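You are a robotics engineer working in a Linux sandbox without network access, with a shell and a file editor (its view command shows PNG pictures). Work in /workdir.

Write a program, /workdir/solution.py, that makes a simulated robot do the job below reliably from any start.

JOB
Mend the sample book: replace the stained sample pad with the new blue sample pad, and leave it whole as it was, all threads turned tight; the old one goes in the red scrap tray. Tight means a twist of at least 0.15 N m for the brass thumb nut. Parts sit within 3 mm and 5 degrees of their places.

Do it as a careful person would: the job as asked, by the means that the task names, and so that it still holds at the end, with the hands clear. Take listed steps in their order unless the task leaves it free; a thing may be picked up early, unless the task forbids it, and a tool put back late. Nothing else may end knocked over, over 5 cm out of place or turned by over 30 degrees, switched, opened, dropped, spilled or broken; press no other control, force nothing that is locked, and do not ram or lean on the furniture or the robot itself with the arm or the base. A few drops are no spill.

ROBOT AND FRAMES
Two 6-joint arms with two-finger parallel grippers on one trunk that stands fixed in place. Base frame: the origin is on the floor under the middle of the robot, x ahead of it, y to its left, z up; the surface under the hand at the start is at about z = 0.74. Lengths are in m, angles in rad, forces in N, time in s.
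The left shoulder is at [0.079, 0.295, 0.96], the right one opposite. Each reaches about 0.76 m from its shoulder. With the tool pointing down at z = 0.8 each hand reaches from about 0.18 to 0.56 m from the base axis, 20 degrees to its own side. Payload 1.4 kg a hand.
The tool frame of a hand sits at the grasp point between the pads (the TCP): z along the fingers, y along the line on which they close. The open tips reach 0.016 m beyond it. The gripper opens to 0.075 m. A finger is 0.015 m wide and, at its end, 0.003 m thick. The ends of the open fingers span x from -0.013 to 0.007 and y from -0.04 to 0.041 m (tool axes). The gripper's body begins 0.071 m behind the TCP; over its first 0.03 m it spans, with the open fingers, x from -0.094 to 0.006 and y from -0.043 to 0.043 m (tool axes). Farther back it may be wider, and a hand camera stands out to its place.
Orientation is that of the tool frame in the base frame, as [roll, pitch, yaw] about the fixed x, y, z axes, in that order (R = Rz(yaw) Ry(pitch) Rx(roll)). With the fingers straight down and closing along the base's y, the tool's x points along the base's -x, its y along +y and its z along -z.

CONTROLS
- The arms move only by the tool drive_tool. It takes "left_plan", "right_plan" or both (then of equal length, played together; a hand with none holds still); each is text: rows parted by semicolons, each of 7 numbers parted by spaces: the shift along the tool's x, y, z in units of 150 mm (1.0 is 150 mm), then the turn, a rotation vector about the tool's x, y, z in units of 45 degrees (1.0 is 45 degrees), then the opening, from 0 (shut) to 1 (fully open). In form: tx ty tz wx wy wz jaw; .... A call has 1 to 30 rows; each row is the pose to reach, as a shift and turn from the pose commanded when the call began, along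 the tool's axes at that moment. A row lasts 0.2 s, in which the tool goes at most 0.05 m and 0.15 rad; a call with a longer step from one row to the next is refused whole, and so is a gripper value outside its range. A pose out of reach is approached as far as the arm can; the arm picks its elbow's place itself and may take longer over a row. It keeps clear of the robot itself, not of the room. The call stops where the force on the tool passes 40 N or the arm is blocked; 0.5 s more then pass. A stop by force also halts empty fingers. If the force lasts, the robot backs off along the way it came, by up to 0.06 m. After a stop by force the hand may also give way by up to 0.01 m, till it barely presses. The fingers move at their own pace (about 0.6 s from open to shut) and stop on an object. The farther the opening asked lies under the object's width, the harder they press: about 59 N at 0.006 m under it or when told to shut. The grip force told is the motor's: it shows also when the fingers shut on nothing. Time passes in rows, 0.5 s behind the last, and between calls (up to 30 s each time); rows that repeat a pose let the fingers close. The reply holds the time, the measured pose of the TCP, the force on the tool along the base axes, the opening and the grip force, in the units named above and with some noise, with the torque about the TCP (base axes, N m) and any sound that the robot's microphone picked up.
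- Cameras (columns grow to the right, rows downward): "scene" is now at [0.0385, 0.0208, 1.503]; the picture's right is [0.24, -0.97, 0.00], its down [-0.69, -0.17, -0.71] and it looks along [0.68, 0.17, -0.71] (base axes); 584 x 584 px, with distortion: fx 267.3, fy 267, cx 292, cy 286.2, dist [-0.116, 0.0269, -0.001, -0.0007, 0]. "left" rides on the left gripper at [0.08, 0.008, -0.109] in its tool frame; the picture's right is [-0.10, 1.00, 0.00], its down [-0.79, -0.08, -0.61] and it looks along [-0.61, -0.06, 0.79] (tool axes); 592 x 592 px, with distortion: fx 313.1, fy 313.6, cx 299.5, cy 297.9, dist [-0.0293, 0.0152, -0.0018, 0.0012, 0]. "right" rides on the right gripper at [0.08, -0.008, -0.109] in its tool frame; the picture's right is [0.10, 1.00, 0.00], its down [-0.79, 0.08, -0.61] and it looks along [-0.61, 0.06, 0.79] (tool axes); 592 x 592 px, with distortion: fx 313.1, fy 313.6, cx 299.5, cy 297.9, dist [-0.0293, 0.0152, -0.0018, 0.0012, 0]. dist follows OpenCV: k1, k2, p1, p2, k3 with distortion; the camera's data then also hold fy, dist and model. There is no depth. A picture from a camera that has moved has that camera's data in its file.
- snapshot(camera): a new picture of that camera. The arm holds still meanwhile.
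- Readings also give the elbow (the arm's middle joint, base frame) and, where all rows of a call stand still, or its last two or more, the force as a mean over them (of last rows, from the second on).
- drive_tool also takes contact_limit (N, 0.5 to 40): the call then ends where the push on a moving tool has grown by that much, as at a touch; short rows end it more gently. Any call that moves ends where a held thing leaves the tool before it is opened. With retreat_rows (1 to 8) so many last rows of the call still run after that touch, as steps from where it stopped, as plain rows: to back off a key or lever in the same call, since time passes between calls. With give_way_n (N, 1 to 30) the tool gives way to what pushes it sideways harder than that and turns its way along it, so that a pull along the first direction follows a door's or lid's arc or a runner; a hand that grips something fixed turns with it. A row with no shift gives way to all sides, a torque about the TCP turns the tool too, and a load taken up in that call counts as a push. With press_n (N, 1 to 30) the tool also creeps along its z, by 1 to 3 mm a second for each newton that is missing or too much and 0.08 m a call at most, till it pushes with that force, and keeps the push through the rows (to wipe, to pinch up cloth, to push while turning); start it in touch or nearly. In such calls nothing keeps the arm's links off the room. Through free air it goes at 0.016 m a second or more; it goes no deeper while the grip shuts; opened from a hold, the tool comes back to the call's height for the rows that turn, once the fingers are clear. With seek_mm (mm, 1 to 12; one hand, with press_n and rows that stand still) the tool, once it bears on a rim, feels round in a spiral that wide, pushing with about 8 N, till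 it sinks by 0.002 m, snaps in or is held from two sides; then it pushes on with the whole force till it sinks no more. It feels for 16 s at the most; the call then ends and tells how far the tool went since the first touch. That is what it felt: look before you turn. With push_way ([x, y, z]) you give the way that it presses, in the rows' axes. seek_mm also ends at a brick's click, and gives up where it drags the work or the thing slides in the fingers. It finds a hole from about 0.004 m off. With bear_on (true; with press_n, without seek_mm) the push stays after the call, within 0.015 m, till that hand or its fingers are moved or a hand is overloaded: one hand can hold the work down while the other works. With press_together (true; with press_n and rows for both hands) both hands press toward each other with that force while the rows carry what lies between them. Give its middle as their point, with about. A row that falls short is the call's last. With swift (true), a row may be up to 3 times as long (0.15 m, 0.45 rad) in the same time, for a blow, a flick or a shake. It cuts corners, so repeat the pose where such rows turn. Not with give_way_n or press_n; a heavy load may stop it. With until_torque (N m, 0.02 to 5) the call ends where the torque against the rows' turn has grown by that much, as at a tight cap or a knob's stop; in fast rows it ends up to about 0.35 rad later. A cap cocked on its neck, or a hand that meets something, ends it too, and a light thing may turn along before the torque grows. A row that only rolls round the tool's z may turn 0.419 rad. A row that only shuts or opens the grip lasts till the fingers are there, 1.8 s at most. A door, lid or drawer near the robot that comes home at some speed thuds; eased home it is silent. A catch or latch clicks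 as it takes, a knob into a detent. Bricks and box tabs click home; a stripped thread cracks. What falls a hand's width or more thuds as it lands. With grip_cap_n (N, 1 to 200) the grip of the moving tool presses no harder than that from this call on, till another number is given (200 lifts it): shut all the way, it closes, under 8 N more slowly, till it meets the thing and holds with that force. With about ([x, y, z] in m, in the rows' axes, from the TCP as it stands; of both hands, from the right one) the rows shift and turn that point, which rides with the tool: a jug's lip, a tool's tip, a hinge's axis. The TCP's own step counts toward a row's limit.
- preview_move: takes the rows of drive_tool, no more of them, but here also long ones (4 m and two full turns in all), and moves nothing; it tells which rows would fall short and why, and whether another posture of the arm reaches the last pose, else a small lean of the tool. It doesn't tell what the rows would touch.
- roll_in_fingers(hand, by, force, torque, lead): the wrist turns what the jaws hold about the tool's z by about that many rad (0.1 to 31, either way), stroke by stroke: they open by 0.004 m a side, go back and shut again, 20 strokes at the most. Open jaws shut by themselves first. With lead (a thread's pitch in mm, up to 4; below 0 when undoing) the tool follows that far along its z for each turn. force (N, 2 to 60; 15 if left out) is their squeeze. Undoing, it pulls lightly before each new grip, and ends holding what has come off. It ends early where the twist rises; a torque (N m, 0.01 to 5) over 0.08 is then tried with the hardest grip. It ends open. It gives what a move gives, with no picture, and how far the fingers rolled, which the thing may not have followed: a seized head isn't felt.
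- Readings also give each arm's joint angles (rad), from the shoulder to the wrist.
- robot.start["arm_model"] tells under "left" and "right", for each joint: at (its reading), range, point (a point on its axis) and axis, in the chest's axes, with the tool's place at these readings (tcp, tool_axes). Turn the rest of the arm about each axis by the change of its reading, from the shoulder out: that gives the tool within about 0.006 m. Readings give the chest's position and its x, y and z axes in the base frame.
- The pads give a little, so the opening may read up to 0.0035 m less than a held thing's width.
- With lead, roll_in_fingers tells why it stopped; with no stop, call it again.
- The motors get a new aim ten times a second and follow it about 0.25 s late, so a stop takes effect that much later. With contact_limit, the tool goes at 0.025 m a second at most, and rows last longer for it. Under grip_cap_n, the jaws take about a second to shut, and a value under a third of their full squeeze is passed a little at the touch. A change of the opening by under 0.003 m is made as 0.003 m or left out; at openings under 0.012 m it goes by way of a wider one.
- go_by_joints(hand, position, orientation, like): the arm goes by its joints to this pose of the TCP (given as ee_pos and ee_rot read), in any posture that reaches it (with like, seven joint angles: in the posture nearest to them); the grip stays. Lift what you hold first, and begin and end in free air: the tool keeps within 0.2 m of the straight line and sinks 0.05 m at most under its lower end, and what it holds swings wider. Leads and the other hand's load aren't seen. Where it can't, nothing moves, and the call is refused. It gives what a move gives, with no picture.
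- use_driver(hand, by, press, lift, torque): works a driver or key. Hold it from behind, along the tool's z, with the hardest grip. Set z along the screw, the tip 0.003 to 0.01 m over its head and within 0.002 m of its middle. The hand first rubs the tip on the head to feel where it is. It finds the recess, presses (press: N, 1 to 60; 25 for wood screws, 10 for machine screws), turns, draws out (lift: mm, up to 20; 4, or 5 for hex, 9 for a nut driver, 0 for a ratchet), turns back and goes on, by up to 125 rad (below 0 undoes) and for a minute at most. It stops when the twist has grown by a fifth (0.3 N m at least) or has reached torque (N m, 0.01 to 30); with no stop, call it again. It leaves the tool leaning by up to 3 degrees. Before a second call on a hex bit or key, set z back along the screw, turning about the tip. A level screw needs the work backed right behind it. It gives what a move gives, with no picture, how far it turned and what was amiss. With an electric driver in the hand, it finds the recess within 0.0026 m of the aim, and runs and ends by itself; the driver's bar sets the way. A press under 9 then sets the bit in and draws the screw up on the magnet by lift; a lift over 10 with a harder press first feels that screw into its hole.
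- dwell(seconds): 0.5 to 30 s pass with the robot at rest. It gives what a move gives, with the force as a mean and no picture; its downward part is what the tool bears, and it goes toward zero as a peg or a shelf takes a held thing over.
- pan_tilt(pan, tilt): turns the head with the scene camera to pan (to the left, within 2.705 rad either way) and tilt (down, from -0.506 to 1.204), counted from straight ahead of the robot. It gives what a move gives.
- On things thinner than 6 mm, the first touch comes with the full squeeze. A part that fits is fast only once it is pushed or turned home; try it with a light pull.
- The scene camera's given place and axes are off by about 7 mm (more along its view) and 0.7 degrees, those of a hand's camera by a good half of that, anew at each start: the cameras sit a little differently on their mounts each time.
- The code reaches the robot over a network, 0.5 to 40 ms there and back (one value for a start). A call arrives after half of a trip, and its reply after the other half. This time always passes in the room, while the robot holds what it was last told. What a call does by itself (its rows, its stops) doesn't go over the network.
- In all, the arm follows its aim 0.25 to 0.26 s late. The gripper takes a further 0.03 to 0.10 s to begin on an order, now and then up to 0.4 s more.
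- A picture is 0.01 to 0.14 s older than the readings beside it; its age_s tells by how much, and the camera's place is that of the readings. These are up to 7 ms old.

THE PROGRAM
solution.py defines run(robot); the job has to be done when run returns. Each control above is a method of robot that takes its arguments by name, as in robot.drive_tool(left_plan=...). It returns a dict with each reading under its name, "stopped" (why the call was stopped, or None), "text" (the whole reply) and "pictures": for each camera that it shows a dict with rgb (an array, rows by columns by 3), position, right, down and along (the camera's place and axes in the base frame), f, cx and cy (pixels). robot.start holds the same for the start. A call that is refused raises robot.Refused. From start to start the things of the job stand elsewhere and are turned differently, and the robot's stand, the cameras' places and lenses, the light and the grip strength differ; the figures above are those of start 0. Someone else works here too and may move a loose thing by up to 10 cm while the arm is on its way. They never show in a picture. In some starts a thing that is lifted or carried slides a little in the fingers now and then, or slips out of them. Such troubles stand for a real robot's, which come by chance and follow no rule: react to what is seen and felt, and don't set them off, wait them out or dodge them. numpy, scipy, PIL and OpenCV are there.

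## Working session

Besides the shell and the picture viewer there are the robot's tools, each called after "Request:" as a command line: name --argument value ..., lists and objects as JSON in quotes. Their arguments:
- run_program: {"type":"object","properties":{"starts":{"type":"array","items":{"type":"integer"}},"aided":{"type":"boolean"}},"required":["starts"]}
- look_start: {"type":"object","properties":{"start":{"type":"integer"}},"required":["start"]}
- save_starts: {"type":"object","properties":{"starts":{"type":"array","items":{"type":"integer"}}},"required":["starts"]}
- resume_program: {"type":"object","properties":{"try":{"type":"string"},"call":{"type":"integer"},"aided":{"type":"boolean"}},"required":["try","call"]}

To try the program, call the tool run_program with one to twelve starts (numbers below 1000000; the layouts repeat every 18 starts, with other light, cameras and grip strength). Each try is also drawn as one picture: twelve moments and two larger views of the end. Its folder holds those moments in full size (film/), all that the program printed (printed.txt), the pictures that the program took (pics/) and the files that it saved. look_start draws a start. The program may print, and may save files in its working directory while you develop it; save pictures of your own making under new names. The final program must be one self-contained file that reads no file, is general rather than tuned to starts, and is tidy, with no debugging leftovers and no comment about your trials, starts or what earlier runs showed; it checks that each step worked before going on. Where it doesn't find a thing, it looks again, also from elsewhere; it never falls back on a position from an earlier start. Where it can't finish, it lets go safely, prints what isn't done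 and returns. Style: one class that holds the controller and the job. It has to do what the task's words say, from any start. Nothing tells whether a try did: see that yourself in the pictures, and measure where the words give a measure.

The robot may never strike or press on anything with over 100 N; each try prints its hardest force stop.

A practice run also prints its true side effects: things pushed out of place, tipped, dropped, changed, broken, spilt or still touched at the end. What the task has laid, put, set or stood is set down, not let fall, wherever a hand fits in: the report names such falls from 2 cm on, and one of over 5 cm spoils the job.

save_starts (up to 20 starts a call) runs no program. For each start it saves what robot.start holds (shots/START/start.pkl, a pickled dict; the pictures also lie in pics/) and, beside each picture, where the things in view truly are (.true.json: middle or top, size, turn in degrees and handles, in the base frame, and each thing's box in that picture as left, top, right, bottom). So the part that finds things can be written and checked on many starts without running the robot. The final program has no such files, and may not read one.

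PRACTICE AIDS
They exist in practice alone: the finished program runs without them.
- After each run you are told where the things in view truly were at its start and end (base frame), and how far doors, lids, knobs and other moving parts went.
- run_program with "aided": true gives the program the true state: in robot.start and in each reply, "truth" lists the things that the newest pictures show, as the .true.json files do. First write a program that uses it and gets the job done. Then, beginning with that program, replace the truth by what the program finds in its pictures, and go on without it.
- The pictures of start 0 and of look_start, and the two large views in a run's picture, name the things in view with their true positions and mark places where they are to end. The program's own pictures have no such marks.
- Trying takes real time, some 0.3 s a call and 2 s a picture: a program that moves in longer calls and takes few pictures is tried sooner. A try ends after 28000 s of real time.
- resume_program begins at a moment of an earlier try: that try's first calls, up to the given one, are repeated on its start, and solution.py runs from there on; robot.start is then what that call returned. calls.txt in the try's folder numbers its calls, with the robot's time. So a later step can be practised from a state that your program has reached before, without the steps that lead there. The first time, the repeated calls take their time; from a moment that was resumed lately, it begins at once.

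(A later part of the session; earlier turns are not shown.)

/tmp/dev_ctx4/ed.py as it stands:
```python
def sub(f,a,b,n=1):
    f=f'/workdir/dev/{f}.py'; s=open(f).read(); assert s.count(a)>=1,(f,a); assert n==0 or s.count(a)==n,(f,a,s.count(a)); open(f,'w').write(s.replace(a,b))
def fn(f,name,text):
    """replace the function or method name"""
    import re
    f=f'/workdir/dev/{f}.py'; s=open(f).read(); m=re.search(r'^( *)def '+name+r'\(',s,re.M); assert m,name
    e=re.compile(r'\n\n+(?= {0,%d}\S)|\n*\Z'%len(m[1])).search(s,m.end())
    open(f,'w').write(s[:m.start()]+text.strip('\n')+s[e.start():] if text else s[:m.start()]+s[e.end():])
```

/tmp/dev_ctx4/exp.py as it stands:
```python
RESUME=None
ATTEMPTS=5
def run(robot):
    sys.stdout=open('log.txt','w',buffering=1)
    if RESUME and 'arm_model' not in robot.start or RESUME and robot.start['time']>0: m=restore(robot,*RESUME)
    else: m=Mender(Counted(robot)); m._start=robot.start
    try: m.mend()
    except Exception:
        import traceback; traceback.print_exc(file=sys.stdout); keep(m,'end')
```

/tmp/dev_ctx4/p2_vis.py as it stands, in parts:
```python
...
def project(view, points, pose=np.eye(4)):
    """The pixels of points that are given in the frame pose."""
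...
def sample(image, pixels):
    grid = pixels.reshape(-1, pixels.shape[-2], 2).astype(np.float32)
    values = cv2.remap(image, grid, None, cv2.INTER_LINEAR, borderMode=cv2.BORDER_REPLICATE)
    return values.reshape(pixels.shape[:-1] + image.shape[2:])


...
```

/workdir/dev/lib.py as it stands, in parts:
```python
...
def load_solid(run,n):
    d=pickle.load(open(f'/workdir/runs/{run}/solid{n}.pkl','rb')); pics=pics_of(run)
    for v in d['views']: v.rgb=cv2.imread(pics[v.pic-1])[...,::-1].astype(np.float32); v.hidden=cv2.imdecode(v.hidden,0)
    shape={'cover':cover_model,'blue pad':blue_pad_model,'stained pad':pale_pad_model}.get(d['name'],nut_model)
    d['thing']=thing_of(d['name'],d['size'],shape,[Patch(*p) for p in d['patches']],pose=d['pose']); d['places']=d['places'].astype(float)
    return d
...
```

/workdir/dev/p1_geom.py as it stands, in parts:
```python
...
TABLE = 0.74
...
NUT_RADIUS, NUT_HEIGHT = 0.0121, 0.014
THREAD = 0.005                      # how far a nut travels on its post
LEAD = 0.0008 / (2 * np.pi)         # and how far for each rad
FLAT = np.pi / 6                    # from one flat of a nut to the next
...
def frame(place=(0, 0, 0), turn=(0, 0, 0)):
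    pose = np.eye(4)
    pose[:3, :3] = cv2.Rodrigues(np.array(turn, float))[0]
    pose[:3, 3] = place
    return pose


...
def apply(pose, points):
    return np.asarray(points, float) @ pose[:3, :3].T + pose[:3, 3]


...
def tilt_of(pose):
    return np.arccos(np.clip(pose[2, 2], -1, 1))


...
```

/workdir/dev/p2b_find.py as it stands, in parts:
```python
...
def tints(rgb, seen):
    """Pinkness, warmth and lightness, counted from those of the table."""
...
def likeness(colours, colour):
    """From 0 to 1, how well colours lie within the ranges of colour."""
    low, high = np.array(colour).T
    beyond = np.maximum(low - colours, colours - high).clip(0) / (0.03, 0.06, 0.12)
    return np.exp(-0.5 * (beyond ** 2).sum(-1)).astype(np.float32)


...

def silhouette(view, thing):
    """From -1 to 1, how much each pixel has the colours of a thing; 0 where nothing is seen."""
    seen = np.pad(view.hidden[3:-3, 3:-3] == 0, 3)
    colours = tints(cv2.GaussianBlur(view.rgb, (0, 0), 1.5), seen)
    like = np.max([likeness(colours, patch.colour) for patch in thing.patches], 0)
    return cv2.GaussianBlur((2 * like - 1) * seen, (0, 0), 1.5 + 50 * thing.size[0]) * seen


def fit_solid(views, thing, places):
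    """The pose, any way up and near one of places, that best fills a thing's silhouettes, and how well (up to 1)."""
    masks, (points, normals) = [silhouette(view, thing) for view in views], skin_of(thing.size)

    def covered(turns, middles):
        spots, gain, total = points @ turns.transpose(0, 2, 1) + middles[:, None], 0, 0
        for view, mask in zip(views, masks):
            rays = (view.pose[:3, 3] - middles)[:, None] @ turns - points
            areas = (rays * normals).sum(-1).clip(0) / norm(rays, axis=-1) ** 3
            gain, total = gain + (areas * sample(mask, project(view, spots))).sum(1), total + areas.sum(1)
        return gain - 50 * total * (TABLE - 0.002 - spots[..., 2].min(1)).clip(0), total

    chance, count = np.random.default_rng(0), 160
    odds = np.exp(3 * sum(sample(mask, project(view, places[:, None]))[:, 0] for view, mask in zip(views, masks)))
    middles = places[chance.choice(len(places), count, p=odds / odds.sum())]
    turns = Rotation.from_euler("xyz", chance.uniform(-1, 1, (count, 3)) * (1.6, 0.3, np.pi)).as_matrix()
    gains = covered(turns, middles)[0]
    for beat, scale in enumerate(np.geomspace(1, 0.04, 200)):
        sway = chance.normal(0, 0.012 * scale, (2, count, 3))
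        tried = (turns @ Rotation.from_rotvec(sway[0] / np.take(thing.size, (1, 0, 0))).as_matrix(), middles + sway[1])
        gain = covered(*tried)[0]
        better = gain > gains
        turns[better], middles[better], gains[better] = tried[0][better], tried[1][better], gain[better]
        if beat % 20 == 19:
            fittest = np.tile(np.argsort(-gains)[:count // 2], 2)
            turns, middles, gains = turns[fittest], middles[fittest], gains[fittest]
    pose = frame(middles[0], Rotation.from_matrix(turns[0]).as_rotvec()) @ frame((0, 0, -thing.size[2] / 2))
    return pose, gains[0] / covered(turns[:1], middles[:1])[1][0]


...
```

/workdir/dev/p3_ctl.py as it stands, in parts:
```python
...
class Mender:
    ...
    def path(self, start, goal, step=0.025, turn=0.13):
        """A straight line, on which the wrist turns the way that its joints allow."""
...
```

```bash
cd /workdir; cat dev/dbg.py dev/exp.py dev/lib.py dev/mk.sh dev/lg.sh dev/ed.py
```

```text
# ======== development only
import sys, pickle
np.set_printoptions(precision=4, suppress=True, linewidth=200)
_fit = fit_edges; _n=[0]
def draw_fit(view,pose,shape,guess=None,S=2):
    im=cv2.resize(view.rgb,None,fx=S,fy=S,interpolation=cv2.INTER_CUBIC).clip(0,255).astype(np.uint8)
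    for P,good,bad in ((guess,(255,255,0),(255,255,0)),(pose,(0,255,0),(255,0,255))):
        e=edge_profiles(view,P,shape,3) if P is not None else None
        if e is None: continue
        w=(e.peaks*(np.abs(e.offsets)<=.5)).max(1)
        for uv,k in zip(e.pixels,w):
            cv2.polylines(im,[((((uv[1:-1] if P is pose else uv[[3,3]])+.5)*S-.5)*16).astype(np.int32)],False,good if k>.08 else bad,1,cv2.LINE_AA,4)
    return im
def fit_edges(view,guess,shape,doubt):
    f=_fit(view,guess,shape,doubt); _n[0]+=1
    name=shape.__qualname__.split('_')[0]
    d=twist(inv(guess)@f.pose)
    pickle.dump(dict(view=Record(**{**vars(view),'rgb':None,'hidden':None if view.hidden is None else cv2.imencode('.png',view.hidden)[1]}),guess=guess,doubt=doubt,name=name,fn=shape.__qualname__.split('.')[0],args=dict(zip(shape.__code__.co_freevars,[c.cell_contents for c in shape.__closure__ or ()])) if name!='finger' else None,pose=f.pose),open(f'fit{_n[0]:03d}.pkl','wb'))
    print(f'    fit{_n[0]:03d} {name} share {f.share:.2f} n {f.count:.0f} at',(f.pose[:3,3]*1e3).round(1),f'{np.degrees(yaw_of(f.pose)):.1f} moved',(d[:3]*1e3).round(1),np.degrees(d[3:]).round(1))
    return f
def truth(m,names=None):
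    T=sorted([t for t in m.state.get('truth',[]) if 'centre' in t and t['name'][:5] not in('green',) and t['name'][:6]!='red sa'],key=lambda t:norm(t['centre']-m.hand()[:3,3]+[0,0,.012]))[:1]
    T+=[t for t in m.state.get('truth',[]) if t['name']=='sample book']
    return ' | '.join(f"{t['name'][:5]} {[round(c*1e3) for c in t['centre']]} {t['yaw']:.0f} {t['tilt']}" for t in T)
def true_pose(m,name,k=0):
    t=[t for t in m.state['truth'] if t['name']==name][k]
    return upright(t['centre'][:2]+[t['foot_top_z'][0]],np.radians(t['yaw']))
def show(m,tag,names=('sample book','brass thumb nut')):
    h=m.hand(); l=m.state
    print(tag,f"t{l['time']:.0f}",(h[:3,3]*1e3).round(1),'e',((h-m.arm.aim)[:3,3]*1e3).round(1),f'{np.degrees(wrap(heading_of(h)-heading_of(m.arm.aim))):.1f}','Fz',m.read('contact_force')[2],'Tz',m.read('ft_torque')[2],'o',m.read('opening'),m.read('grip_force'),l['stopped'] or '',{k:v for k,v in l.items() if 'sound' in k or 'hear' in k} or '',truth(m,names))
class Counted:
    def __init__(s,robot): s.r=robot; s.n=0; s.start=robot.start; s.Refused=robot.Refused
    def __getattr__(s,k):
        def f(**kw):
            out=getattr(s.r,k)(**kw); s.n+=1
            snd=[l for l in out['text'].split('\n') if l.strip() and not l.startswith(('time','left_','right_','chest','head pan','left joints','right joints','stops so far','stopped in')) and k!='snapshot']
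            if out.get('stopped') or snd: print('   !!',s.n,k,out.get('stopped'),snd)
            return out
        return f
SIMPLE=('load','free','home','bench','screwed','tight','scrapped','left','right')
def checkpoint(m,name):
    m.move(m.arm.aim); ix=lambda t:[o is t for o in m.things+[m.green]].index(True)
    pickle.dump(dict(start=m._start,simple={k:getattr(m,k) for k in SIMPLE},poses=[t.pose for t in m.things],astray=[t.astray for t in m.things],stack=[ix(t) for t in m.stack],posts=m.posts,side=m.arm.side,n=m.robot.n),open(f'ck_{m.robot.n}.pkl','wb')); print('CHECKPOINT',name,m.robot.n,f"t{m.state['time']:.0f}")
def restore(robot,run,n):
    d=pickle.load(open(f'/workdir/runs/{run}/ck_{n}.pkl','rb'))
    m=Mender(Record(start=d['start'])); m._start=d['start']; vars(m).update(d['simple']); m.arm=getattr(m,d['side'])
    m.note_book([(m.things+[m.green])[i] for i in d['stack']],d['posts'])
    for t,p in zip(m.things,d['poses']): t.pose=p
    for t,a in zip(m.things,d.get('astray',())): t.astray=a
    m.robot=Counted(robot); m.robot.n=n; m.state=robot.start
    return m
_stage=['']
def _wrap(name,ck):
    f=getattr(Mender,name)
    def g(m,*a,**k):
        tag=name+' '+' '.join(str(getattr(x,'name',x)) for x in a if isinstance(x,(int,Record)))
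        if ck: _stage[0]=tag
        if (ck or name=='retrieve') and not m.held: checkpoint(m,tag)
        else: print(' >',tag,m.robot.n)
        return f(m,*a,**k)
    setattr(Mender,name,g)
for _k in 'unscrew take_off scrap put_on start_nut screw_down tighten return_book'.split(): _wrap(_k,True)
for _k in 'free_hand retrieve find survey slide_book pick set_down rake drag_clear calibrate_joints lift_off'.split(): _wrap(_k,False)
_hv=Mender.hand_view; _pic=[0]
def hand_view(m):
    v=_hv(m); _pic[0]+=1; v.pic=_pic[0]; return v
Mender.hand_view=hand_view
_sj=Mender.set_jaws
def set_jaws(m,o,*a):
    _sj(m,o,*a); show(m,'   shut' if o==0 else '   open')
Mender.set_jaws=set_jaws
def keep(m,name,**more):
    v=m.hand_view(); pickle.dump(dict(view=Record(**{**vars(v),'rgb':v.rgb.astype(np.uint8)}),truth=m.state.get('truth'),read=m.reading(),**more),open(f'v_{name}.pkl','wb'))
    cv2.imwrite(f'v_{name}.png',v.rgb[...,::-1].astype(np.uint8)); return v
_drive=Mender.drive; _lag=open('lag.txt','w',buffering=1)
def drive(m,path,**o):
    ok=_drive(m,path,**o); l=m.state
    print(*np.r_[m.robot.n,joints_for(m.arm,m.arm.sent)[0],joints_for(m.arm,m.reading())[0],m.read('contact_force'),m.read('ft_torque'),m.read('joint angles')].round(5),file=_lag); return ok
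Mender.drive=drive
_kv=[0]
def keep_views(m,thing,views,places):
    _kv[0]+=1; key={'first nut':'brass','second nut':'brass','cover':'front'}.get(thing.name,thing.name[:4])
    T=[t for t in m.state.get('truth',[]) if t['name'].startswith(key) and 'centre' in t]
    print('      solid%d truth'%_kv[0],[([round(c*1e3) for c in t['centre']],t['yaw'],t['tilt']) for t in T])
    pickle.dump(dict(views=[Record(**{**vars(v),'rgb':None,'hidden':cv2.imencode('.png',v.hidden)[1]}) for v in views],name=thing.name,size=thing.size,patches=[tuple(p) for p in thing.patches],pose=thing.pose,places=places.astype(np.float32),truth=T),open(f'solid{_kv[0]}.pkl','wb'))
DROPS=0; _rng=np.random.default_rng(); _left={}
_carry=Mender.carry
def carry(m,goal):
    """practice: let the load fall somewhere on the way"""
    key=(m.held.name,_stage[0]); _left.setdefault(key,DROPS)
    if _left[key]<=0: return _carry(m,goal)
    real=m.drive
    def fake(path,**o):
        del m.drive
        h=np.array([(p@m.load)[2,3]-TABLE for p in path]); step=norm(np.diff([p[:3,3] for p in [m.arm.aim]+path],axis=0),axis=1)
        w=(h>0.028)*step
        if w.sum()<0.02: return real(path,**o)
        _left[key]-=1; k=_rng.choice(len(path),p=w/w.sum()); thing=m.held; load=m.load; k0=max(0,k-3)
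        if k0: real(path[:k0])
        m.held=None; m.arm.jaw=min(OPEN,2*thing.size[1]+.012)
        real(path[k0:k+2]); print('DROP',thing.name,((m.hand()@load)[:3,3]*1e3).round(),'book',(apply(inv(m.book.pose),(m.hand()@load)[:3,3])*1e3).round())
        m.arm.jaw=0; real([m.arm.aim]); m.held=thing; m.check_load(); raise Setback('practice drop was caught again')
    m.drive=fake
    return _carry(m,goal)
Mender.carry=carry
RESUME=None
DROPS=1
def run(robot):
    sys.stdout=open('log.txt','w',buffering=1)
    if RESUME and 'arm_model' not in robot.start or RESUME and robot.start['time']>0: m=restore(robot,*RESUME)
    else: m=Mender(Counted(robot)); m._start=robot.start
    try: m.mend()
    except Exception:
        import traceback; traceback.print_exc(file=sys.stdout); keep(m,'end')
import sys,pickle,glob,json,os,re; sys.path.insert(0,'/workdir/dev')
exec(''.join(open(f'/workdir/dev/{f}.py').read() for f in('p1_geom','p2_vis','p2b_find')))
from mont import mont
np.set_printoptions(precision=3,suppress=True,linewidth=200)
def load(fn):
    d=pickle.load(open(fn,'rb'))
    if 'view' in d: d['view'].rgb=d['view'].rgb.astype(np.float32)
    return d
def ortho(view,pose,hx,hy,res=.0002,z=0):
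    x,y=np.meshgrid(np.arange(-hx,hx,res),np.arange(hy,-hy,-res))
    return sample(view.rgb,project(view,np.stack([x,y,0*x+z],-1),pose)).clip(0,255).astype(np.uint8)
BOARDS={2:(.616,.388,-82),3:(.639,.371,-80),4:(.634,.51,-92),13:(.59,.375,-96),14:(.61,.372,-79),16:(.635,.351,-96)}
def truths(run):
    from lay import things
    s=int(run.split('start')[-1])%18
    T={n:upright(t['centre'][:2]+[t['centre'][2]-t['size'][2]/2],np.radians(t['yaw'])) for n,t in things(s).items() if 'centre' in t}
    if s in BOARDS: T['spare pad board']=upright((*BOARDS[s][:2],TABLE),np.radians(BOARDS[s][2]))
    return T
RUNS=sorted(glob.glob('/workdir/runs/019_*')+glob.glob('/workdir/runs/02[01]_*'))
_s=open('/workdir/dev/dbg.py').read(); exec(_s[_s.index('def draw_fit'):_s.index('def fit_edges')])

def load_fit(run,n):
    d=pickle.load(open(f'/workdir/runs/{run}/fit{int(n):03d}.pkl','rb')); v=d['view']
    pics=sorted([p for p in glob.glob(f'/workdir/runs/{run}/pics/*.png') if '/000_' not in p],key=lambda p:int(os.path.basename(p).split('_')[0]))
    v.rgb=cv2.imread(pics[v.pic-1])[...,::-1].astype(np.float32)
    if v.hidden is not None: v.hidden=cv2.imdecode(v.hidden,0)
    d['shape']=finger_model(OPEN) if d['name']=='finger' else globals()[d['fn']](**d['args']) if d['args'] else globals()[d['fn']]
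    return d

def pics_of(run): return sorted([p for p in glob.glob(f'/workdir/runs/{run}/pics/*.png') if '/000_' not in p],key=lambda p:int(os.path.basename(p).split('_')[0]))
def load_solid(run,n):
    d=pickle.load(open(f'/workdir/runs/{run}/solid{n}.pkl','rb')); pics=pics_of(run)
    for v in d['views']: v.rgb=cv2.imread(pics[v.pic-1])[...,::-1].astype(np.float32); v.hidden=cv2.imdecode(v.hidden,0)
    shape={'cover':cover_model,'blue pad':blue_pad_model,'stained pad':pale_pad_model}.get(d['name'],nut_model)
    d['thing']=thing_of(d['name'],d['size'],shape,[Patch(*p) for p in d['patches']],pose=d['pose']); d['places']=d['places'].astype(float)
    return d
def draw_box(v,pose,size,half=110,S=1.4):
    im=np.ascontiguousarray((255*(v.rgb/255)**.8).astype(np.uint8)); x,y,z=size
    c=project(v,np.array([0,0,z/2]),pose).clip(half,592-half).astype(int)
    im=cv2.resize(im[c[1]-half:c[1]+half,c[0]-half:c[0]+half],None,fx=S,fy=S)
    a=np.arange(12)*np.pi/6; ring=np.c_[x*np.cos(a),x*np.sin(a)] if x==y else np.array([[x,y],[-x,y],[-x,-y],[x,-y]])
    for h,col in((0,(255,0,255)),(z,(0,255,255))):
        cv2.polylines(im,[((project(v,np.c_[ring,np.full(len(ring),h)],pose)-c+half+.5)*S*16).astype(np.int32)],True,col,1,cv2.LINE_AA,4)
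    return im
def mock(run,n):
    """a Mender in the state of a checkpoint, on a robot that goes where it is told"""
    exec(open('/workdir/dev/p3_ctl.py').read()+open('/workdir/dev/p4_job.py').read(),globals())
    d=pickle.load(open(f'/workdir/runs/{run}/ck_{n}.pkl','rb'))
    m=Mender(Record(start=d['start'])); vars(m).update(d['simple']); m.arm=getattr(m,d['side'])
    m.note_book([(m.things+[m.green])[i] for i in d['stack']],d['posts'])
    for t,p in zip(m.things,d['poses']): t.pose=p
    for t,a in zip(m.things,d.get('astray',())): t.astray=a
    m.paths=[]
    def drive(path,**o): m.paths.append(path); m.arm.aim=path[-1]; m.arm.sent=m.command_for(path[-1])
    m.drive=drive; m.hand=lambda:m.arm.aim
    return m
def ck_of(run,tag): return [int(l.split()[-2]) for l in open(f'/workdir/runs/{run}/log.txt') if l.startswith('CHECKPOINT '+tag)]
cd /workdir; cat dev/p1_geom.py dev/p2_vis.py dev/p2b_find.py dev/p3_ctl.py dev/p4_job.py dev/dbg.py dev/exp.py > solution.py
[ -n "$1" ] && sed -i "s/^RESUME=None/RESUME=('$1',$2)/" solution.py
python3 -c "import ast;ast.parse(open('solution.py').read())"
#!/bin/sh
# lg.sh RUN [from-pattern] : the log without the noise
grep -v "drive_tool None \[\"[a-z]* joints allow[^]]*\]\"\(, 'stops so far[^']*'\)\?\]" /workdir/runs/$1/log.txt | sed -n "/${2:-.}/,\$p" | cut -c1-${W:-170}
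def sub(f,a,b,n=1):
    f=f'/workdir/dev/{f}.py'; s=open(f).read(); assert s.count(a)>=1,(f,a); assert n==0 or s.count(a)==n,(f,a,s.count(a)); open(f,'w').write(s.replace(a,b))
def fn(f,name,text):
    """replace the function or method name"""
    import re
    f=f'/workdir/dev/{f}.py'; s=open(f).read(); m=re.search(r'^( *)def '+name+r'\(',s,re.M); assert m,name
    e=re.compile(r'\n\n+(?= {0,%d}\S)|\n*\Z'%len(m[1])).search(s,m.end())
    open(f,'w').write(s[:m.start()]+text.strip('\n')+s[e.start():] if text else s[:m.start()]+s[e.end():])
```

```bash
cd /workdir; for s in 71 72 73 74 75 78; do echo "== $s"; grep "Setback\|DROP\|solid\|Error\|Not done" runs/028_start$s/log.txt | cut -c1-150 | head -8; done
```

```text
== 71
DROP second nut [362. 204. 823.] book [ -8. -19.  83.]
Setback: the second nut slipped out of the fingers.
    solid second nut 0.29 [375.4 158.4 798.8] 18 85
      solid1 truth [([408, 235, 799], -105.0, 0), ([375, 160, 799], 128.0, 0)]
    solid second nut 0.72 [373.9 160.8 800.9] 150 32
      solid2 truth [([408, 235, 799], -105.0, 0), ([375, 160, 799], 128.0, 0)]
    solid second nut 0.80 [374.6 159.8 802.3] 79 19
      solid3 truth [([408, 235, 799], -105.0, 0), ([375, 160, 799], 128.0, 0)]
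== 72
DROP second nut [357. 223. 822.] book [-20. -27.  82.]
Setback: the second nut slipped out of the fingers.
    solid second nut 0.26 [369.8 167.1 800.7] -169 87
      solid1 truth [([407, 239, 799], -107.0, 0), ([370, 168, 799], 125.0, 0)]
    solid second nut 0.67 [369.9 168.2 801.2] -25 168
      solid2 truth [([407, 239, 799], -107.0, 0), ([370, 168, 799], 125.0, 0)]
    solid second nut 0.79 [370.  167.  800.5] 116 18
      solid3 truth [([407, 239, 799], -107.0, 0), ([370, 168, 799], 125.0, 0)]
== 73
DROP second nut [368. 139. 822.] book [29.  4. 82.]
Setback: the second nut slipped out of the fingers.
    solid second nut 0.70 [366.2 117.7 802.4] -98 12
      solid1 truth [([408, 208, 799], -112.0, 0), ([364, 118, 804], 104.0, 51)]
Setback: the second nut lies out of reach.
    solid second nut 0.67 [365.4 117.7 803.9] -133 18
      solid2 truth [([408, 208, 799], -112.0, 0), ([364, 118, 804], 104.0, 51)]
Setback: the second nut lies out of reach.
== 74
DROP second nut [343. 218. 823.] book [-52. -42.  83.]
Setback: the second nut slipped out of the fingers.
    solid second nut 0.74 [396.4 195.3 801. ] -39 151
      solid1 truth [([395, 197, 799], -113.0, 0), ([347, 179, 799], 111.0, 0)]
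    solid second nut 0.81 [347.3 178.4 802.1] -119 11
      solid2 truth [([395, 197, 799], -113.0, 0), ([347, 179, 799], 111.0, 0)]
    solid second nut 0.83 [347.  177.5 801. ] 178 14
      solid3 truth [([395, 197, 799], -113.0, 0), ([347, 179, 799], 111.0, 0)]
== 75
DROP second nut [349. 265. 823.] book [-70. -51.  82.]
Setback: the second nut slipped out of the fingers.
    solid second nut 0.33 [359.7 209.1 798.8] -141 94
      solid1 truth [([408, 227, 799], -107.0, 0), ([360, 210, 799], 115.0, 0)]
    solid second nut 0.90 [361.6 209.4 801.9] 52 18
      solid2 truth [([408, 227, 799], -107.0, 0), ([360, 210, 799], 115.0, 0)]
    solid second nut 0.84 [360.1 209.4 800.1] 172 12
      solid3 truth [([408, 227, 799], -107.0, 0), ([360, 210, 799], 115.0, 0)]
== 78
DROP second nut [364. 187. 822.] book [ -1. -11.  82.]
Setback: the second nut slipped out of the fingers.
    solid second nut 0.64 [373.5 164.2 799. ] 64 168
      solid1 truth [([406, 224, 799], -109.0, 0), ([374, 164, 799], -119.0, 180)]
Setback: the second nut lies out of reach.
    solid second nut 0.76 [373.1 163.9 799.8] 35 163
      solid2 truth [([406, 224, 799], -109.0, 0), ([374, 164, 799], -119.0, 180)]
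Setback: the second nut lies out of reach.
```

```bash
cd /workdir; for s in 63 64; do echo "== $s"; grep "Setback\|DROP\|solid\|Error\|Not done\|drag_clear\|rake" runs/028_start$s/log.txt | cut -c1-150 | head -$([ $s = 63 ] && echo 90 || echo 36); done
```

```text
== 63
DROP second nut [344. 227. 820.] book [-86. -85.  80.]
Setback: the second nut slipped out of the fingers.
    solid second nut 0.34 [171.5 199.4 757.8] 23 36
      solid1 truth [([412, 144, 799], -120.0, 0), ([350, 172, 747], 110.0, 0)]
    solid second nut 0.61 [351.4 173.1 756.7] -99 63
      solid2 truth [([412, 144, 799], -120.0, 0), ([350, 172, 747], 110.0, 0)]
    solid second nut 0.79 [349.4 172.1 748. ] -173 161
      solid3 truth [([412, 144, 799], -120.0, 0), ([350, 172, 747], 110.0, 0)]
DROP first nut [423. 200. 781.] book [-113.    1.   42.]
Setback: the first nut slipped out of the fingers.
    solid first nut 0.83 [405.2 225.9 749.8] 177 166
      solid4 truth [([405, 226, 747], 98.0, 0), ([350, 172, 747], 110.0, 0)]
DROP cover [338.  95. 815.] book [ 18. -24.  74.]
Setback: the cover slipped out of the fingers.
    solid cover 0.82 [370.4 103.7 791.9] -120 6
      solid5 truth [([370, 103, 788], -119.0, 0)]
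    solid cover 0.86 [332.  353.5 746.4] 90 3
      solid6 truth [([333, 353, 744], -89.0, 0)]
DROP stained pad [339.  93. 815.] book [ 20. -22.  74.]
Setback: the stained pad slipped out of the fingers.
    solid stained pad 0.88 [296.6 144.  749.1] -102 3
      solid7 truth [([296, 144, 746], -100.0, 0)]
    solid stained pad 0.80 [295.5 144.7 746.6] 79 7
      solid8 truth [([296, 144, 746], -100.0, 0)]
 > drag_clear stained pad 587
Setback: the right arm stopped short: it was held back.
 > drag_clear stained pad 624
 > drag_clear stained pad 644
Setback: the right arm stopped short: it was held back.
SETBACK 661 ['mend:1719', 'work:1636', 'scrap:1602', 'plan_carry:1290', 'drag_clear:1275', 'move:839', 'drive:1806', 'drive:813']
DROP stained pad [322.  89. 813.] book [ 31. -35.  73.]
Setback: the stained pad slipped out of the fingers.
    solid stained pad 0.77 [289.1 136.  749.7] 81 3
      solid9 truth [([287, 133, 746], -98.0, 0)]
    solid stained pad 0.85 [286.9 136.1 747.1] 82 3
      solid10 truth [([287, 133, 746], -98.0, 0)]
 > drag_clear stained pad 716
DROP blue pad [448. 231. 813.] book [-154.    7.   74.]
Setback: the blue pad slipped out of the fingers.
    solid blue pad 0.89 [467.2 257.7 756.9] -90 10
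      solid11 truth [([467, 257, 755], -89.0, 7)]
    solid blue pad 0.91 [295.8 -64.9 754.8] -45 7
      solid12 truth [([297, -63, 746], -44.0, 0)]
    solid blue pad 0.91 [295.4 -64.5 754.7] -45 8
      solid13 truth [([297, -63, 746], -44.0, 0)]
DROP cover [327. 232. 778.] book [ -92. -100.   36.]
Setback: the cover slipped out of the fingers.
    solid cover 0.77 [323.6 279.5 743.7] 82 0
      solid14 truth [([323, 278, 744], -97.0, 0)]
    solid cover 0.83 [321.8 278.6 744.3] -97 3
      solid15 truth [([323, 278, 744], -97.0, 0)]
DROP first nut [389. 142. 815.] book [-41.  -5.  74.]
Setback: the first nut slipped out of the fingers.
    solid first nut 0.48 [376.5 218.5 747.6] 110 6
      solid16 truth [([376, 219, 747], -22.0, 180), ([351, 172, 747], 110.0, 0)]
    solid first nut 0.78 [374.9 219.7 747.7] 57 20
      solid17 truth [([376, 219, 747], -22.0, 180), ([351, 172, 747], 110.0, 0)]
    solid first nut 0.54 [336.2 354.2 747.3] 56 13
      solid18 truth [([336, 352, 752], -180.0, 90), ([351, 172, 747], 110.0, 0)]
Setback: the fingers didn't get down to the first nut.
    solid first nut 0.54 [336.4 353.6 748. ] 145 11
      solid19 truth [([336, 352, 752], -180.0, 90), ([351, 172, 747], 110.0, 0)]
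Setback: the fingers didn't get down to the first nut.
    solid first nut 0.55 [336.2 354.5 747.7] 174 166
      solid20 truth [([336, 352, 752], -180.0, 90), ([351, 172, 747], 110.0, 0)]
Setback: the fingers didn't get down to the first nut.
    solid first nut 0.54 [336.3 354.1 747.2] -5 12
      solid21 truth [([336, 352, 752], -180.0, 90), ([351, 172, 747], 110.0, 0)]
Setback: the fingers didn't get down to the first nut.
    solid first nut 0.56 [336.1 354.2 747.1] 59 10
      solid22 truth [([336, 352, 752], -180.0, 90), ([351, 172, 747], 110.0, 0)]
Setback: the fingers didn't get a proper grip.
    solid first nut 0.54 [336.9 357.5 747.8] -32 11
      solid23 truth [([337, 356, 752], -179.0, 90), ([351, 172, 747], 110.0, 0)]
Setback: the fingers didn't get down to the first nut.
    solid first nut 0.54 [336.9 357.8 747.8] -178 12
      solid24 truth [([337, 356, 752], -179.0, 90), ([351, 172, 747], 110.0, 0)]
Setback: the fingers didn't get down to the first nut.
    solid first nut 0.54 [336.6 357.7 747.8] -119 10
      solid25 truth [([337, 356, 752], -179.0, 90), ([351, 172, 747], 110.0, 0)]
Setback: the fingers didn't get down to the first nut.
    solid first nut 0.53 [336.8 357.6 747.1] 20 9
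      solid26 truth [([337, 356, 752], -179.0, 90), ([351, 172, 747], 110.0, 0)]
Setback: the fingers didn't get a proper grip.
    solid first nut 0.55 [334.  359.6 747.8] 172 168
      solid27 truth [([335, 358, 752], -179.0, 90), ([351, 172, 747], 110.0, 0)]
Setback: the fingers didn't get down to the first nut.
    solid first nut 0.54 [334.7 359.3 747. ] 59 11
      solid28 truth [([335, 358, 752], -179.0, 90), ([351, 172, 747], 110.0, 0)]
Setback: the fingers didn't get a proper grip.
== 64
DROP second nut [291. 241. 774.] book [ -17. -104.   34.]
Setback: the second nut slipped out of the fingers.
    solid second nut 0.86 [302.5 229.2 749.3] 100 168
      solid1 truth [([416, 239, 799], -106.0, 0), ([303, 229, 747], 121.0, 0)]
DROP first nut [363. 310. 769.] book [-107.  -57.   28.]
Setback: the first nut slipped out of the fingers.
    solid first nut 0.88 [372.1 296.4 749.6] -111 18
      solid2 truth [([373, 296, 747], 135.0, 0), ([303, 229, 747], 121.0, 0)]
DROP cover [360. 178. 816.] book [ 19. -24.  76.]
Setback: the cover slipped out of the fingers.
    solid cover 0.87 [388.3 191.1 793.9] 73 7
      solid3 truth [([388, 191, 788], -106.0, 0)]
DROP stained pad [361. 179. 815.] book [ 18. -22.  74.]
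Setback: the stained pad slipped out of the fingers.
    solid stained pad 0.87 [384.1 193.8 793.3] -106 18
      solid4 truth [([383, 193, 793], -106.0, 36)]
 > drag_clear stained pad 516
 > rake stained pad 516
    solid stained pad 0.87 [361.6 197.6 780.5] 79 1
      solid5 truth [([362, 196, 778], -101.0, 0)]
 > drag_clear stained pad 534
 > rake stained pad 534
Setback: the stained pad lies out of reach.
SETBACK 534 ['mend:1719', 'work:1629', 'retrieve:1697', 'rake:1241']
    solid stained pad 0.85 [361.7 197.6 778.8] 79 3
      solid6 truth [([362, 196, 778], -101.0, 0)]
 > drag_clear stained pad 547
 > rake stained pad 547
Setback: the stained pad lies out of reach.
SETBACK 547 ['mend:1719', 'work:1629', 'retrieve:1697', 'rake:1241']
    solid stained pad 0.85 [361.6 197.8 779.4] 79 3
      solid7 truth [([362, 196, 778], -101.0, 0)]
 > drag_clear stained pad 560
 > rake stained pad 560
Setback: the stained pad lies out of reach.
SETBACK 560 ['mend:1719', 'work:1629', 'retrieve:1697', 'rake:1241']
```

```bash
cd /workdir; cat > /tmp/n1.py <<'E'
import sys; sys.path.insert(0,'dev')
from lib import *
rows=[]
for run,n in [('028_start63',18),('028_start76',2),('028_start69',2),('028_start68',3),('028_start76',4),('028_start70',2)]:
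    d=load_solid(run,n); t=d['truth'][0 if 'first' in d['name'] else 1]; ims=[]
    for v in d['views']:
        c=project(v,np.array(t['centre'])).clip(50,540).astype(int)
        m=silhouette(v,d['thing'])
        im=(255*(v.rgb/255)**.8).astype(np.uint8)[c[1]-50:c[1]+50,c[0]-50:c[0]+50]
        mm=np.dstack([((m+1)*127).astype(np.uint8)]*3)[c[1]-50:c[1]+50,c[0]-50:c[0]+50]
        ims+=[cv2.resize(im,None,fx=2,fy=2,interpolation=cv2.INTER_CUBIC),cv2.resize(mm,None,fx=2,fy=2)]
    rows.append(np.hstack(ims))
cv2.imwrite('/tmp/a.png',np.vstack(rows)[...,::-1])
E
python3 /tmp/n1.py
```

```text
(no output)
```

View /tmp/a.png

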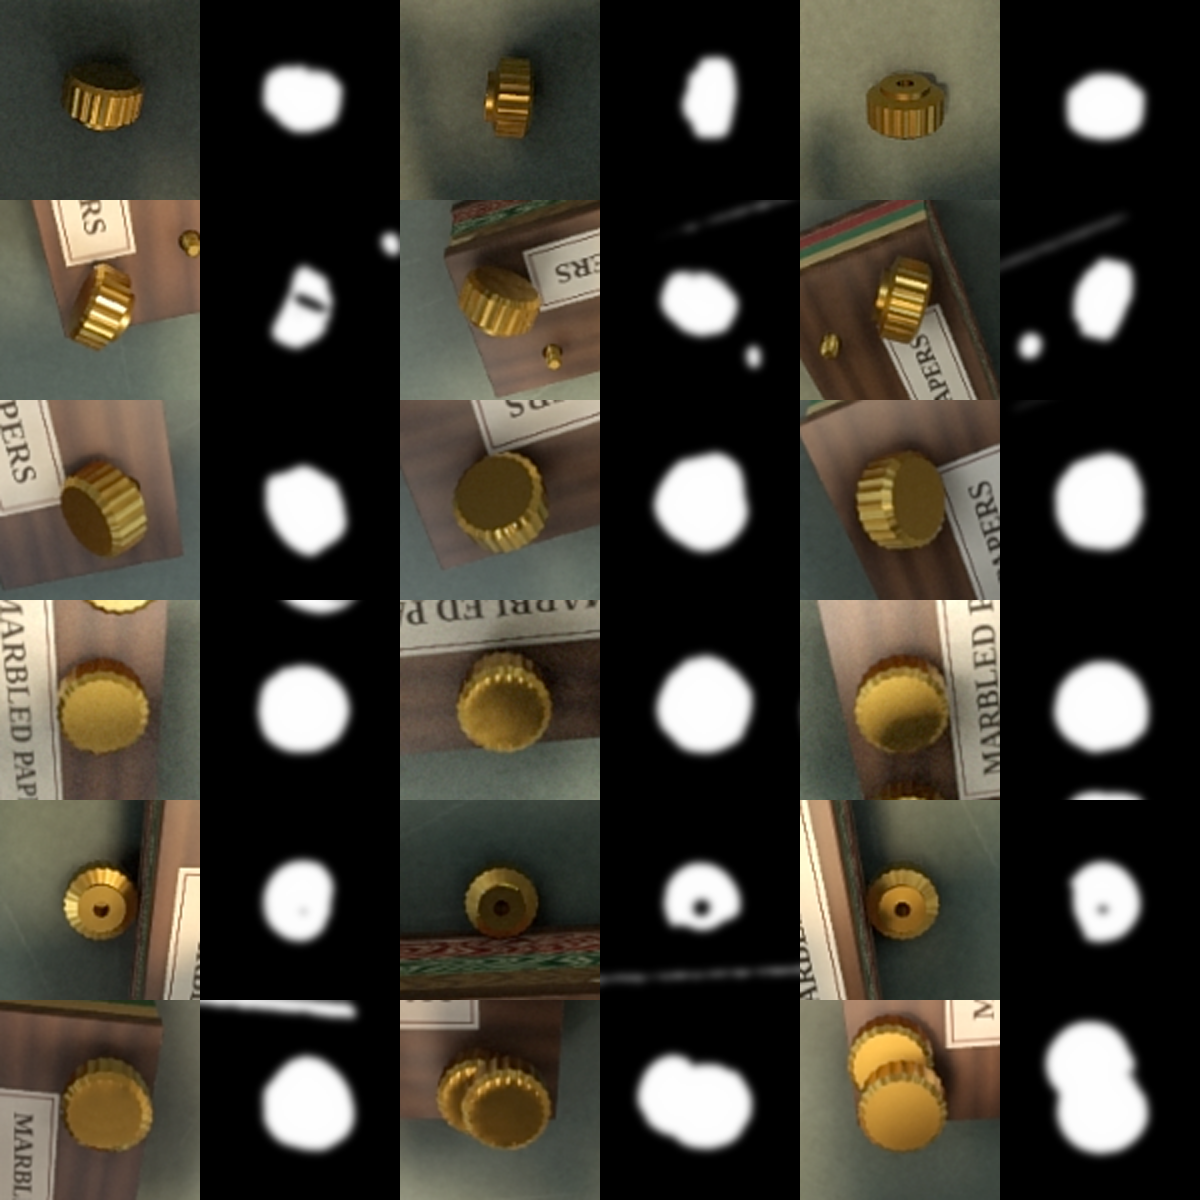

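```bash
cd /workdir; W=260 sh dev/lg.sh 028_start63 "drag_clear stained pad 587" | grep -v "fit[0-9]" | head -60
```

```text
 > drag_clear stained pad 587
   shut t923 [296.8 146.9 791. ] e [ 0.8 -0.5 -2.1] -0.1 Fz -0.1 Tz -0.02 o 0.0 38.6   stain [296, 144, 746] -100 0 | sampl [368, 102, 770] -118 0
   drag t932 [289.7 147.7 769.3] e [9.7 2.6 1.4] -0.4 Fz 0.5 Tz 0.07 o 0.0 38.5   stain [295, 144, 746] -100 0 | sampl [368, 102, 770] -118 0
   !! 601 drive_tool None ["right hand out of reach, approached as far as the arm can: row 4 (row 4: the arm would meet the robot's body; short by 0.006 m and 0.0 rad)"]
   drag t933 [287.2 147.6 768.7] e [22.9  2.5 -0.5] -0.6 Fz 3.6 Tz 0.01 o 0.0 39.0   stain [294, 144, 746] -100 0 | sampl [368, 102, 770] -118 0
   !! 602 drive_tool None ["right hand out of reach, approached as far as the arm can: row 2 (row 2: the arm would meet the robot's body; short by 0.005 m and 0.0 rad)"]
   drag t934 [287.1 147.6 768.6] e [38.6  2.5 -0.1] -0.6 Fz 3.6 Tz 0.03 o 0.0 38.0   stain [294, 144, 746] -100 0 | sampl [368, 102, 770] -118 0
 > find stained pad 607
   !! 608 drive_tool None ['right hand out of reach, approached as far as the arm can: row 11 (row 11: the arm would meet the other arm; short by 0.002 m and 0.105 rad)']
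Setback: the right arm stopped short: it was held back.
SETBACK 609 ['mend:1719', 'work:1636', 'scrap:1602', 'plan_carry:1286', 'find:1057', 'inspect:1017', 'look_at:1006', 'travel:847', 'move:839', 'drive:1806', 'drive:813']
 > free_hand  610
   open t945 [298.8 145.  821.9] e [ 0.2 -0.4 -0.3] -0.3 Fz 0.5 Tz 0.03 o 0.0211 0.1   stain [303, 144, 746] -102 0 | sampl [368, 102, 770] -118 0
   !! 612 drive_tool None ['right hand out of reach, approached as far as the arm can: row 1 (row 1: the arm would meet the other arm; short by 0.007 m and 0.0 rad)']
   open t954 [ 298.1 -324.1  938.8] e [-0.6 -0.  -1.2] -0.1 Fz -1.2 Tz -0.01 o 0.0749 0.1   red s [499, -152, 755] -117 0 | sampl [368, 102, 770] -118 0
CHECKPOINT scrap  617 t955
 > find scrap tray 617
 > find stained pad 619
 > drag_clear stained pad 624
   shut t974 [306.7 146.2 793.1] e [ 1.6 -0.  -0.4] -0.1 Fz 1.6 Tz -0.04 o 0.0 45.5   stain [303, 144, 746] -102 0 | sampl [368, 102, 770] -118 0
   drag t981 [299.8 148.1 768.2] e [ 9.3 -2.7  0.2] -0.6 Fz 4.1 Tz 0.02 o 0.0 44.9   stain [303, 144, 746] -102 0 | sampl [368, 102, 770] -118 0
   drag t983 [285.7 152.8 768.8] e [10.4 -2.1  0.6] -0.4 Fz 3.7 Tz 0.01 o 0.0 45.2   stain [292, 148, 746] -98 0 | sampl [368, 102, 770] -118 0
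   !! 636 drive_tool None ["right hand out of reach, approached as far as the arm can: row 2 (row 2: the arm would meet the robot's body; short by 0.006 m and 0.0 rad)"]
   drag t984 [285.6 152.8 768.7] e [25.5 -6.2 -0.1] -0.6 Fz 4.9 Tz -0.02 o 0.0 45.3   stain [292, 148, 746] -98 0 | sampl [368, 102, 770] -118 0
 > find stained pad 641
   open t995 [279.4 136.8 823.7] e [15.  -3.9 -4.2] 0.0 Fz -1.0 Tz -0.02 o 0.0746 0.0   stain [292, 148, 746] -98 0 | sampl [368, 102, 770] -118 0
 > drag_clear stained pad 644
   shut t1002 [308.2 145.7 791.4] e [13.8 -4.3 -1.9] 0.2 Fz 0.0 Tz 0.03 o 0.0 45.3   stain [292, 148, 746] -98 0 | sampl [368, 102, 770] -118 0
   drag t1012 [290.6 152.3 768.9] e [27.5 -7.5  0.5] -0.9 Fz 3.6 Tz -0.02 o 0.0 45.4   stain [290, 148, 746] -98 0 | sampl [368, 102, 770] -118 0
   !! 659 drive_tool None ["right hand out of reach, approached as far as the arm can: row 3 (row 3: the arm would meet the robot's body; short by 0.004 m and 0.0 rad)"]
   drag t1013 [288.4 152.8 768.9] e [ 40.5 -11.1   0. ] -1.0 Fz 4.4 Tz -0.05 o 0.0 45.0   stain [289, 149, 746] -98 0 | sampl [368, 102, 770] -118 0
   !! 660 drive_tool None ["right hand out of reach, approached as far as the arm can: row 2 (row 2: the arm would meet the robot's body; short by 0.005 m and 0.0 rad)"]
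Setback: the right arm stopped short: it was held back.
SETBACK 661 ['mend:1719', 'work:1636', 'scrap:1602', 'plan_carry:1290', 'drag_clear:1275', 'move:839', 'drive:1806', 'drive:813']
 > free_hand  662
   open t1016 [284.  156.1 768.9] e [-4.3  3.4  0.1] 0.4 Fz 4.0 Tz -0.01 o 0.0211 0.0   stain [287, 147, 746] -98 0 | sampl [368, 102, 770] -118 0
   open t1027 [ 298.2 -323.7  939.7] e [-0.5  0.3 -0.3] 0.0 Fz -0.5 Tz -0.02 o 0.0749 0.1   red s [499, -152, 755] -117 0 | sampl [368, 102, 770] -118 0
CHECKPOINT scrap  669 t1028
 > find scrap tray 669
 > find stained pad 671
 > pick stained pad 674
   shut t1045 [284.5 149.4 758.4] e [1.1 0.8 4.8] -0.3 Fz 1.8 Tz 0.02 o 0.0551 58.5   stain [285, 146, 746] -98 0 | sampl [368, 102, 770] -118 0
 > set_down scrap tray 683
DROP stained pad [322.  89. 813.] book [ 31. -35.  73.]
Setback: the stained pad slipped out of the fingers.
SETBACK 686 ['mend:1719', 'work:1636', 'scrap:1604', 'set_down:1209', 'carry:1833', 'carry:868', 'move:839', 'fake:1831', 'check_load:821']
 > free_hand  687
   open t1052 [322.1  89.9 831.9] e [-2.8 -0.5 -2.8] 0.1 Fz -0.4 Tz -0.01 o 0.0211 0.1   sampl [368, 102, 770] -118 0 | sampl [368, 102, 770] -118 0
   open t1061 [ 298.8 -324.1  939.5] e [ 0.1 -0.  -0.5] -0.0 Fz -0.2 Tz -0.01 o 0.0749 0.0   red s [499, -152, 755] -117 0 | sampl [368, 102, 770] -118 0
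CHECKPOINT retrieve stained pad 694 t1062
 > find stained pad 694
    solid stained pad 0.77 [289.1 136.  749.7] 81 3
      solid9 truth [([287, 133, 746], -98.0, 0)]
    solid stained pad 0.85 [286.9 136.1 747.1] 82 3
      solid10 truth [([287, 133, 746], -98.0, 0)]
CHECKPOINT scrap  711 t1101
 > find scrap tray 711
 > find stained pad 714
 > drag_clear stained pad 716
   shut t1117 [288.2 135.4 792.9] e [ 1.1 -0.6 -0. ] 0.0 Fz -0.5 Tz 0.0 o 0.0 45.5   stain [287, 133, 746] -98 0 | sampl [368, 102, 770] -118 0
```

```bash
cd /workdir/dev; mkdir -p old/ctx5; cp p*.py dbg.py exp.py old/ctx5/; cat > /tmp/e1.py <<'E'
from ed import *
fn('p2b_find','skin_of','''
def wires_of(size):
    """The edges of a slab's or a nut's convex hull, as pairs of points counted from its middle."""
    x, y, z = size
    ring, profile = np.array([[x, y], [-x, y], [-x, -y], [x, -y]]), ((1, 0), (1, z))
    if x == y:
        ring, profile = np.array([[np.cos(angle), np.sin(angle)] for angle in np.arange(12) * FLAT]), NUT_PROFILE
    rings = np.array([[(*scale * point, height - z / 2) for point in ring] for scale, height in profile])
    return np.vstack([np.stack([rings, np.roll(rings, 1, 1)], 2), np.stack([rings[1:], rings[:-1]], 2)]).reshape(-1, 2, 3)
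''')
fn('p2b_find','silhouette','''
def silhouette(view, thing):
    """From -1 to 1, how much each pixel has the colours of a thing; 0 where nothing is seen."""
    seen = np.pad(view.hidden[3:-3, 3:-3] == 0, 3)
    colours = tints(cv2.GaussianBlur(view.rgb, (0, 0), 1), seen)
    return (2 * np.max([likeness(colours, patch.colour) for patch in thing.patches], 0) - 1) * seen


def sum_inside(sums, wires):
    """For convex wire models in a picture: the sum of the pixels that each covers, from running sums along the rows, and its area."""
    (x0, x1), (y0, y1) = wires.astype(np.float32).T
    top, height = y0.min(0), np.ptp(y0, axis=0)
    rows = top + height * np.linspace(0.025, 0.975, 20, dtype=np.float32)[:, None]
    shares = (rows[:, None] - y0) / (y1 - y0 + 1e-7)
    columns, crossed = x0 + shares * (x1 - x0), (shares >= 0) & (shares <= 1)
    left, right = np.where(crossed, columns, 1e4).min(1), np.where(crossed, columns, -1e4).max(1)
    inside = sample(sums, np.stack([right - 0.5, rows], -1)) - sample(sums, np.stack([left - 0.5, rows], -1))
    return np.array([inside.mean(0), (right - left).mean(0)]) * height
''')
fn('p2b_find','fit_solid','''
def fit_solid(views, thing, places):
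    """The pose, any way up and near one of places, that best fills a thing's silhouettes, and how well (up to 1)."""
    masks, wires = [silhouette(view, thing) for view in views], wires_of(thing.size)
    sums = [mask.cumsum(1) for mask in masks]

    def covered(turns, middles):
        ends = wires @ turns.transpose(0, 2, 1)[:, None] + middles[:, None, None]
        gain, area = sum(sum_inside(table, project(view, ends)) for view, table in zip(views, sums))
        return gain - 50 * area * (TABLE - 0.002 - ends[..., 2].min((1, 2))).clip(0), area

    chance, count = np.random.default_rng(0), 128
    odds = np.exp(3 * sum(sample(cv2.blur(mask, (9, 9)), project(view, places[:, None]))[:, 0]
                          for view, mask in zip(views, masks)))
    middles = places[chance.choice(len(places), count, p=odds / odds.sum())]
    turns = Rotation.from_euler("xyz", chance.uniform(-1, 1, (count, 3)) * (np.pi, 0.3, np.pi)).as_matrix()
    gains = covered(turns, middles)[0]
    for beat, scale in enumerate(np.geomspace(1, 0.02, 210)):
        sway = chance.normal(0, 0.01 * scale, (2, count, 3))
        tried = (turns @ Rotation.from_rotvec(sway[0] / np.take(thing.size, (1, 0, 0))).as_matrix(), middles + sway[1] / 2)
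        gain = covered(*tried)[0]
        better = gain > gains
        turns[better], middles[better], gains[better] = tried[0][better], tried[1][better], gain[better]
        if beat > 100 and beat % 15 == 14:
            fittest = np.tile(np.argsort(-gains)[:count // 2], 2)
            turns, middles, gains = turns[fittest], middles[fittest], gains[fittest]
    pose = frame(middles[0], Rotation.from_matrix(turns[0]).as_rotvec()) @ frame((0, 0, -thing.size[2] / 2))
    return pose, gains[0] / covered(turns[:1], middles[:1])[1][0]
''')
sub('p1_geom','THREAD = 0.005 ','NUT_PROFILE = ((0.007, 0), (0.0123, 0.0035), (0.0123, 0.0125), (0.0105, 0.014))    # radius and height\nTHREAD = 0.005 ')
E
PYTHONPATH=. python3 /tmp/e1.py; cd ..; cat > dev/solids.py <<'E'
import sys,time; sys.path.insert(0,'/workdir/dev')
from lib import *
from multiprocessing import Pool
def one(a):
    run,n=a; d=load_solid(run,n); t0=time.process_time()
    pose,fill=fit_solid(d['views'],d['thing'],d['places']); c=apply(pose,(0,0,d['size'][2]/2))
    if not d['truth']: return f'{run} {n} no truth {fill:.2f}'
    t=min(d['truth'],key=lambda t:norm(t['centre']-c))
    return f"{run[-2:]} {n:2d} {d['name'][:7]:7} fill {fill:.2f} err {((c-t['centre'])*1e3).round(1)} tilt {np.degrees(tilt_of(pose)):.0f}/{t['tilt']} off {norm((d['pose'][:3,3]-t['centre'])[:2])*1e3:.0f} {time.process_time()-t0:.1f}s"
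if __name__=='__main__':
    jobs=[(a.split(':')[0],int(n)) for a in sys.argv[1:] for n in a.split(':')[1].split(',')]
    print('\n'.join(Pool(4).map(one,jobs)))
E
nproc; OMP_NUM_THREADS=1 python3 dev/solids.py 028_start63:1,2,3,4,5,6,7,9,11,12,14,16,17,18,23 028_start64:3,4,5 028_start68:1,2,3 028_start69:1,2 028_start70:2 028_start71:1,2 028_start73:1 028_start76:1,2,3,4 028_start78:1,2
```

```text
2
63  1 second  fill 0.34 err [-176.6   27.3   16.5] tilt 99/0 off 56 2.1s
63  2 second  fill 0.58 err [1.  1.5 9.5] tilt 124/0 off 106 2.1s
63  3 second  fill 0.85 err [0.  0.1 3. ] tilt 145/0 off 8 2.1s
63  4 first n fill 0.89 err [0.3 0.1 2.1] tilt 19/0 off 32 2.1s
63  5 cover   fill 0.87 err [ 0.1 -0.5  3. ] tilt 3/0 off 33 0.8s
63  6 cover   fill 0.92 err [-0.7  0.4  2. ] tilt 7/0 off 1 0.8s
63  7 stained fill 0.92 err [ 0.7 -0.2  4.9] tilt 176/0 off 65 0.7s
63  9 stained fill 0.79 err [2.3 1.1 2.4] tilt 2/0 off 56 0.7s
63 11 blue pa fill 0.96 err [ 0.3 -0.2  2.3] tilt 174/7 off 32 0.7s
63 12 blue pa fill 0.95 err [-1.4 -2.8  6.9] tilt 178/0 off 4 0.7s
63 14 cover   fill 0.83 err [ 0.2  1.6 -0.4] tilt 178/0 off 49 0.8s
63 16 first n fill 0.53 err [-0.  -0.3  0.4] tilt 14/180 off 78 2.1s
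63 17 first n fill 0.87 err [-1.3  0.5  0.1] tilt 169/180 off 1 2.1s
63 18 first n fill 0.89 err [-0.9  2.6  0.1] tilt 87/90 off 6 2.1s
63 23 first n fill 0.88 err [-1.2  0.3  0.2] tilt 95/90 off 2 2.1s
64  3 cover   fill 0.92 err [0.9 0.  4.3] tilt 4/0 off 30 0.8s
64  4 stained fill 0.94 err [ 0.5  0.1 -0.1] tilt 31/36 off 26 0.7s
64  5 stained fill 0.91 err [-0.3  0.8  0.3] tilt 0/0 off 25 0.7s
68  1 second  fill 0.26 err [-111.6   17.1  -21. ] tilt 50/0 off 60 2.2s
68  2 second  fill 0.54 err [-0.5  1.9 -1.7] tilt 54/0 off 119 2.1s
68  3 second  fill 0.90 err [0.4 0.8 4.5] tilt 157/0 off 4 2.1s
69  1 second  fill 0.88 err [ 0.4 -0.   1.8] tilt 58/51 off 35 2.1s
69  2 second  fill 0.89 err [ 0.6 -0.6  1.5] tilt 52/51 off 1 2.1s
70  2 second  fill 0.94 err [ 0.7 -0.3  2.4] tilt 172/0 off 1 2.2s
71  1 second  fill 0.20 err [-195.6   38.4  -33.3] tilt 121/0 off 45 2.1s
71  2 second  fill 0.74 err [-1.9  0.2  3.2] tilt 153/0 off 95 2.2s
73  1 second  fill 0.84 err [ 2.2 -0.3  0.3] tilt 54/51 off 21 2.1s
76  1 second  fill 0.72 err [ 0.1 -1.4  1.1] tilt 95/90 off 44 2.1s
76  2 second  fill 0.27 err [-111.3   29.7   21.1] tilt 61/0 off 114 2.1s
76  3 second  fill 0.40 err [-86.3  59.8   6.4] tilt 35/180 off 83 2.1s
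76  4 second  fill 0.82 err [-1.3  0.5  0.1] tilt 168/180 off 2 2.1s
78  1 second  fill 0.66 err [-1.6  0.1  3.2] tilt 157/180 off 26 2.1s
78  2 second  fill 0.82 err [-1.1  0.1  0.4] tilt 16/180 off 1 2.1s
```

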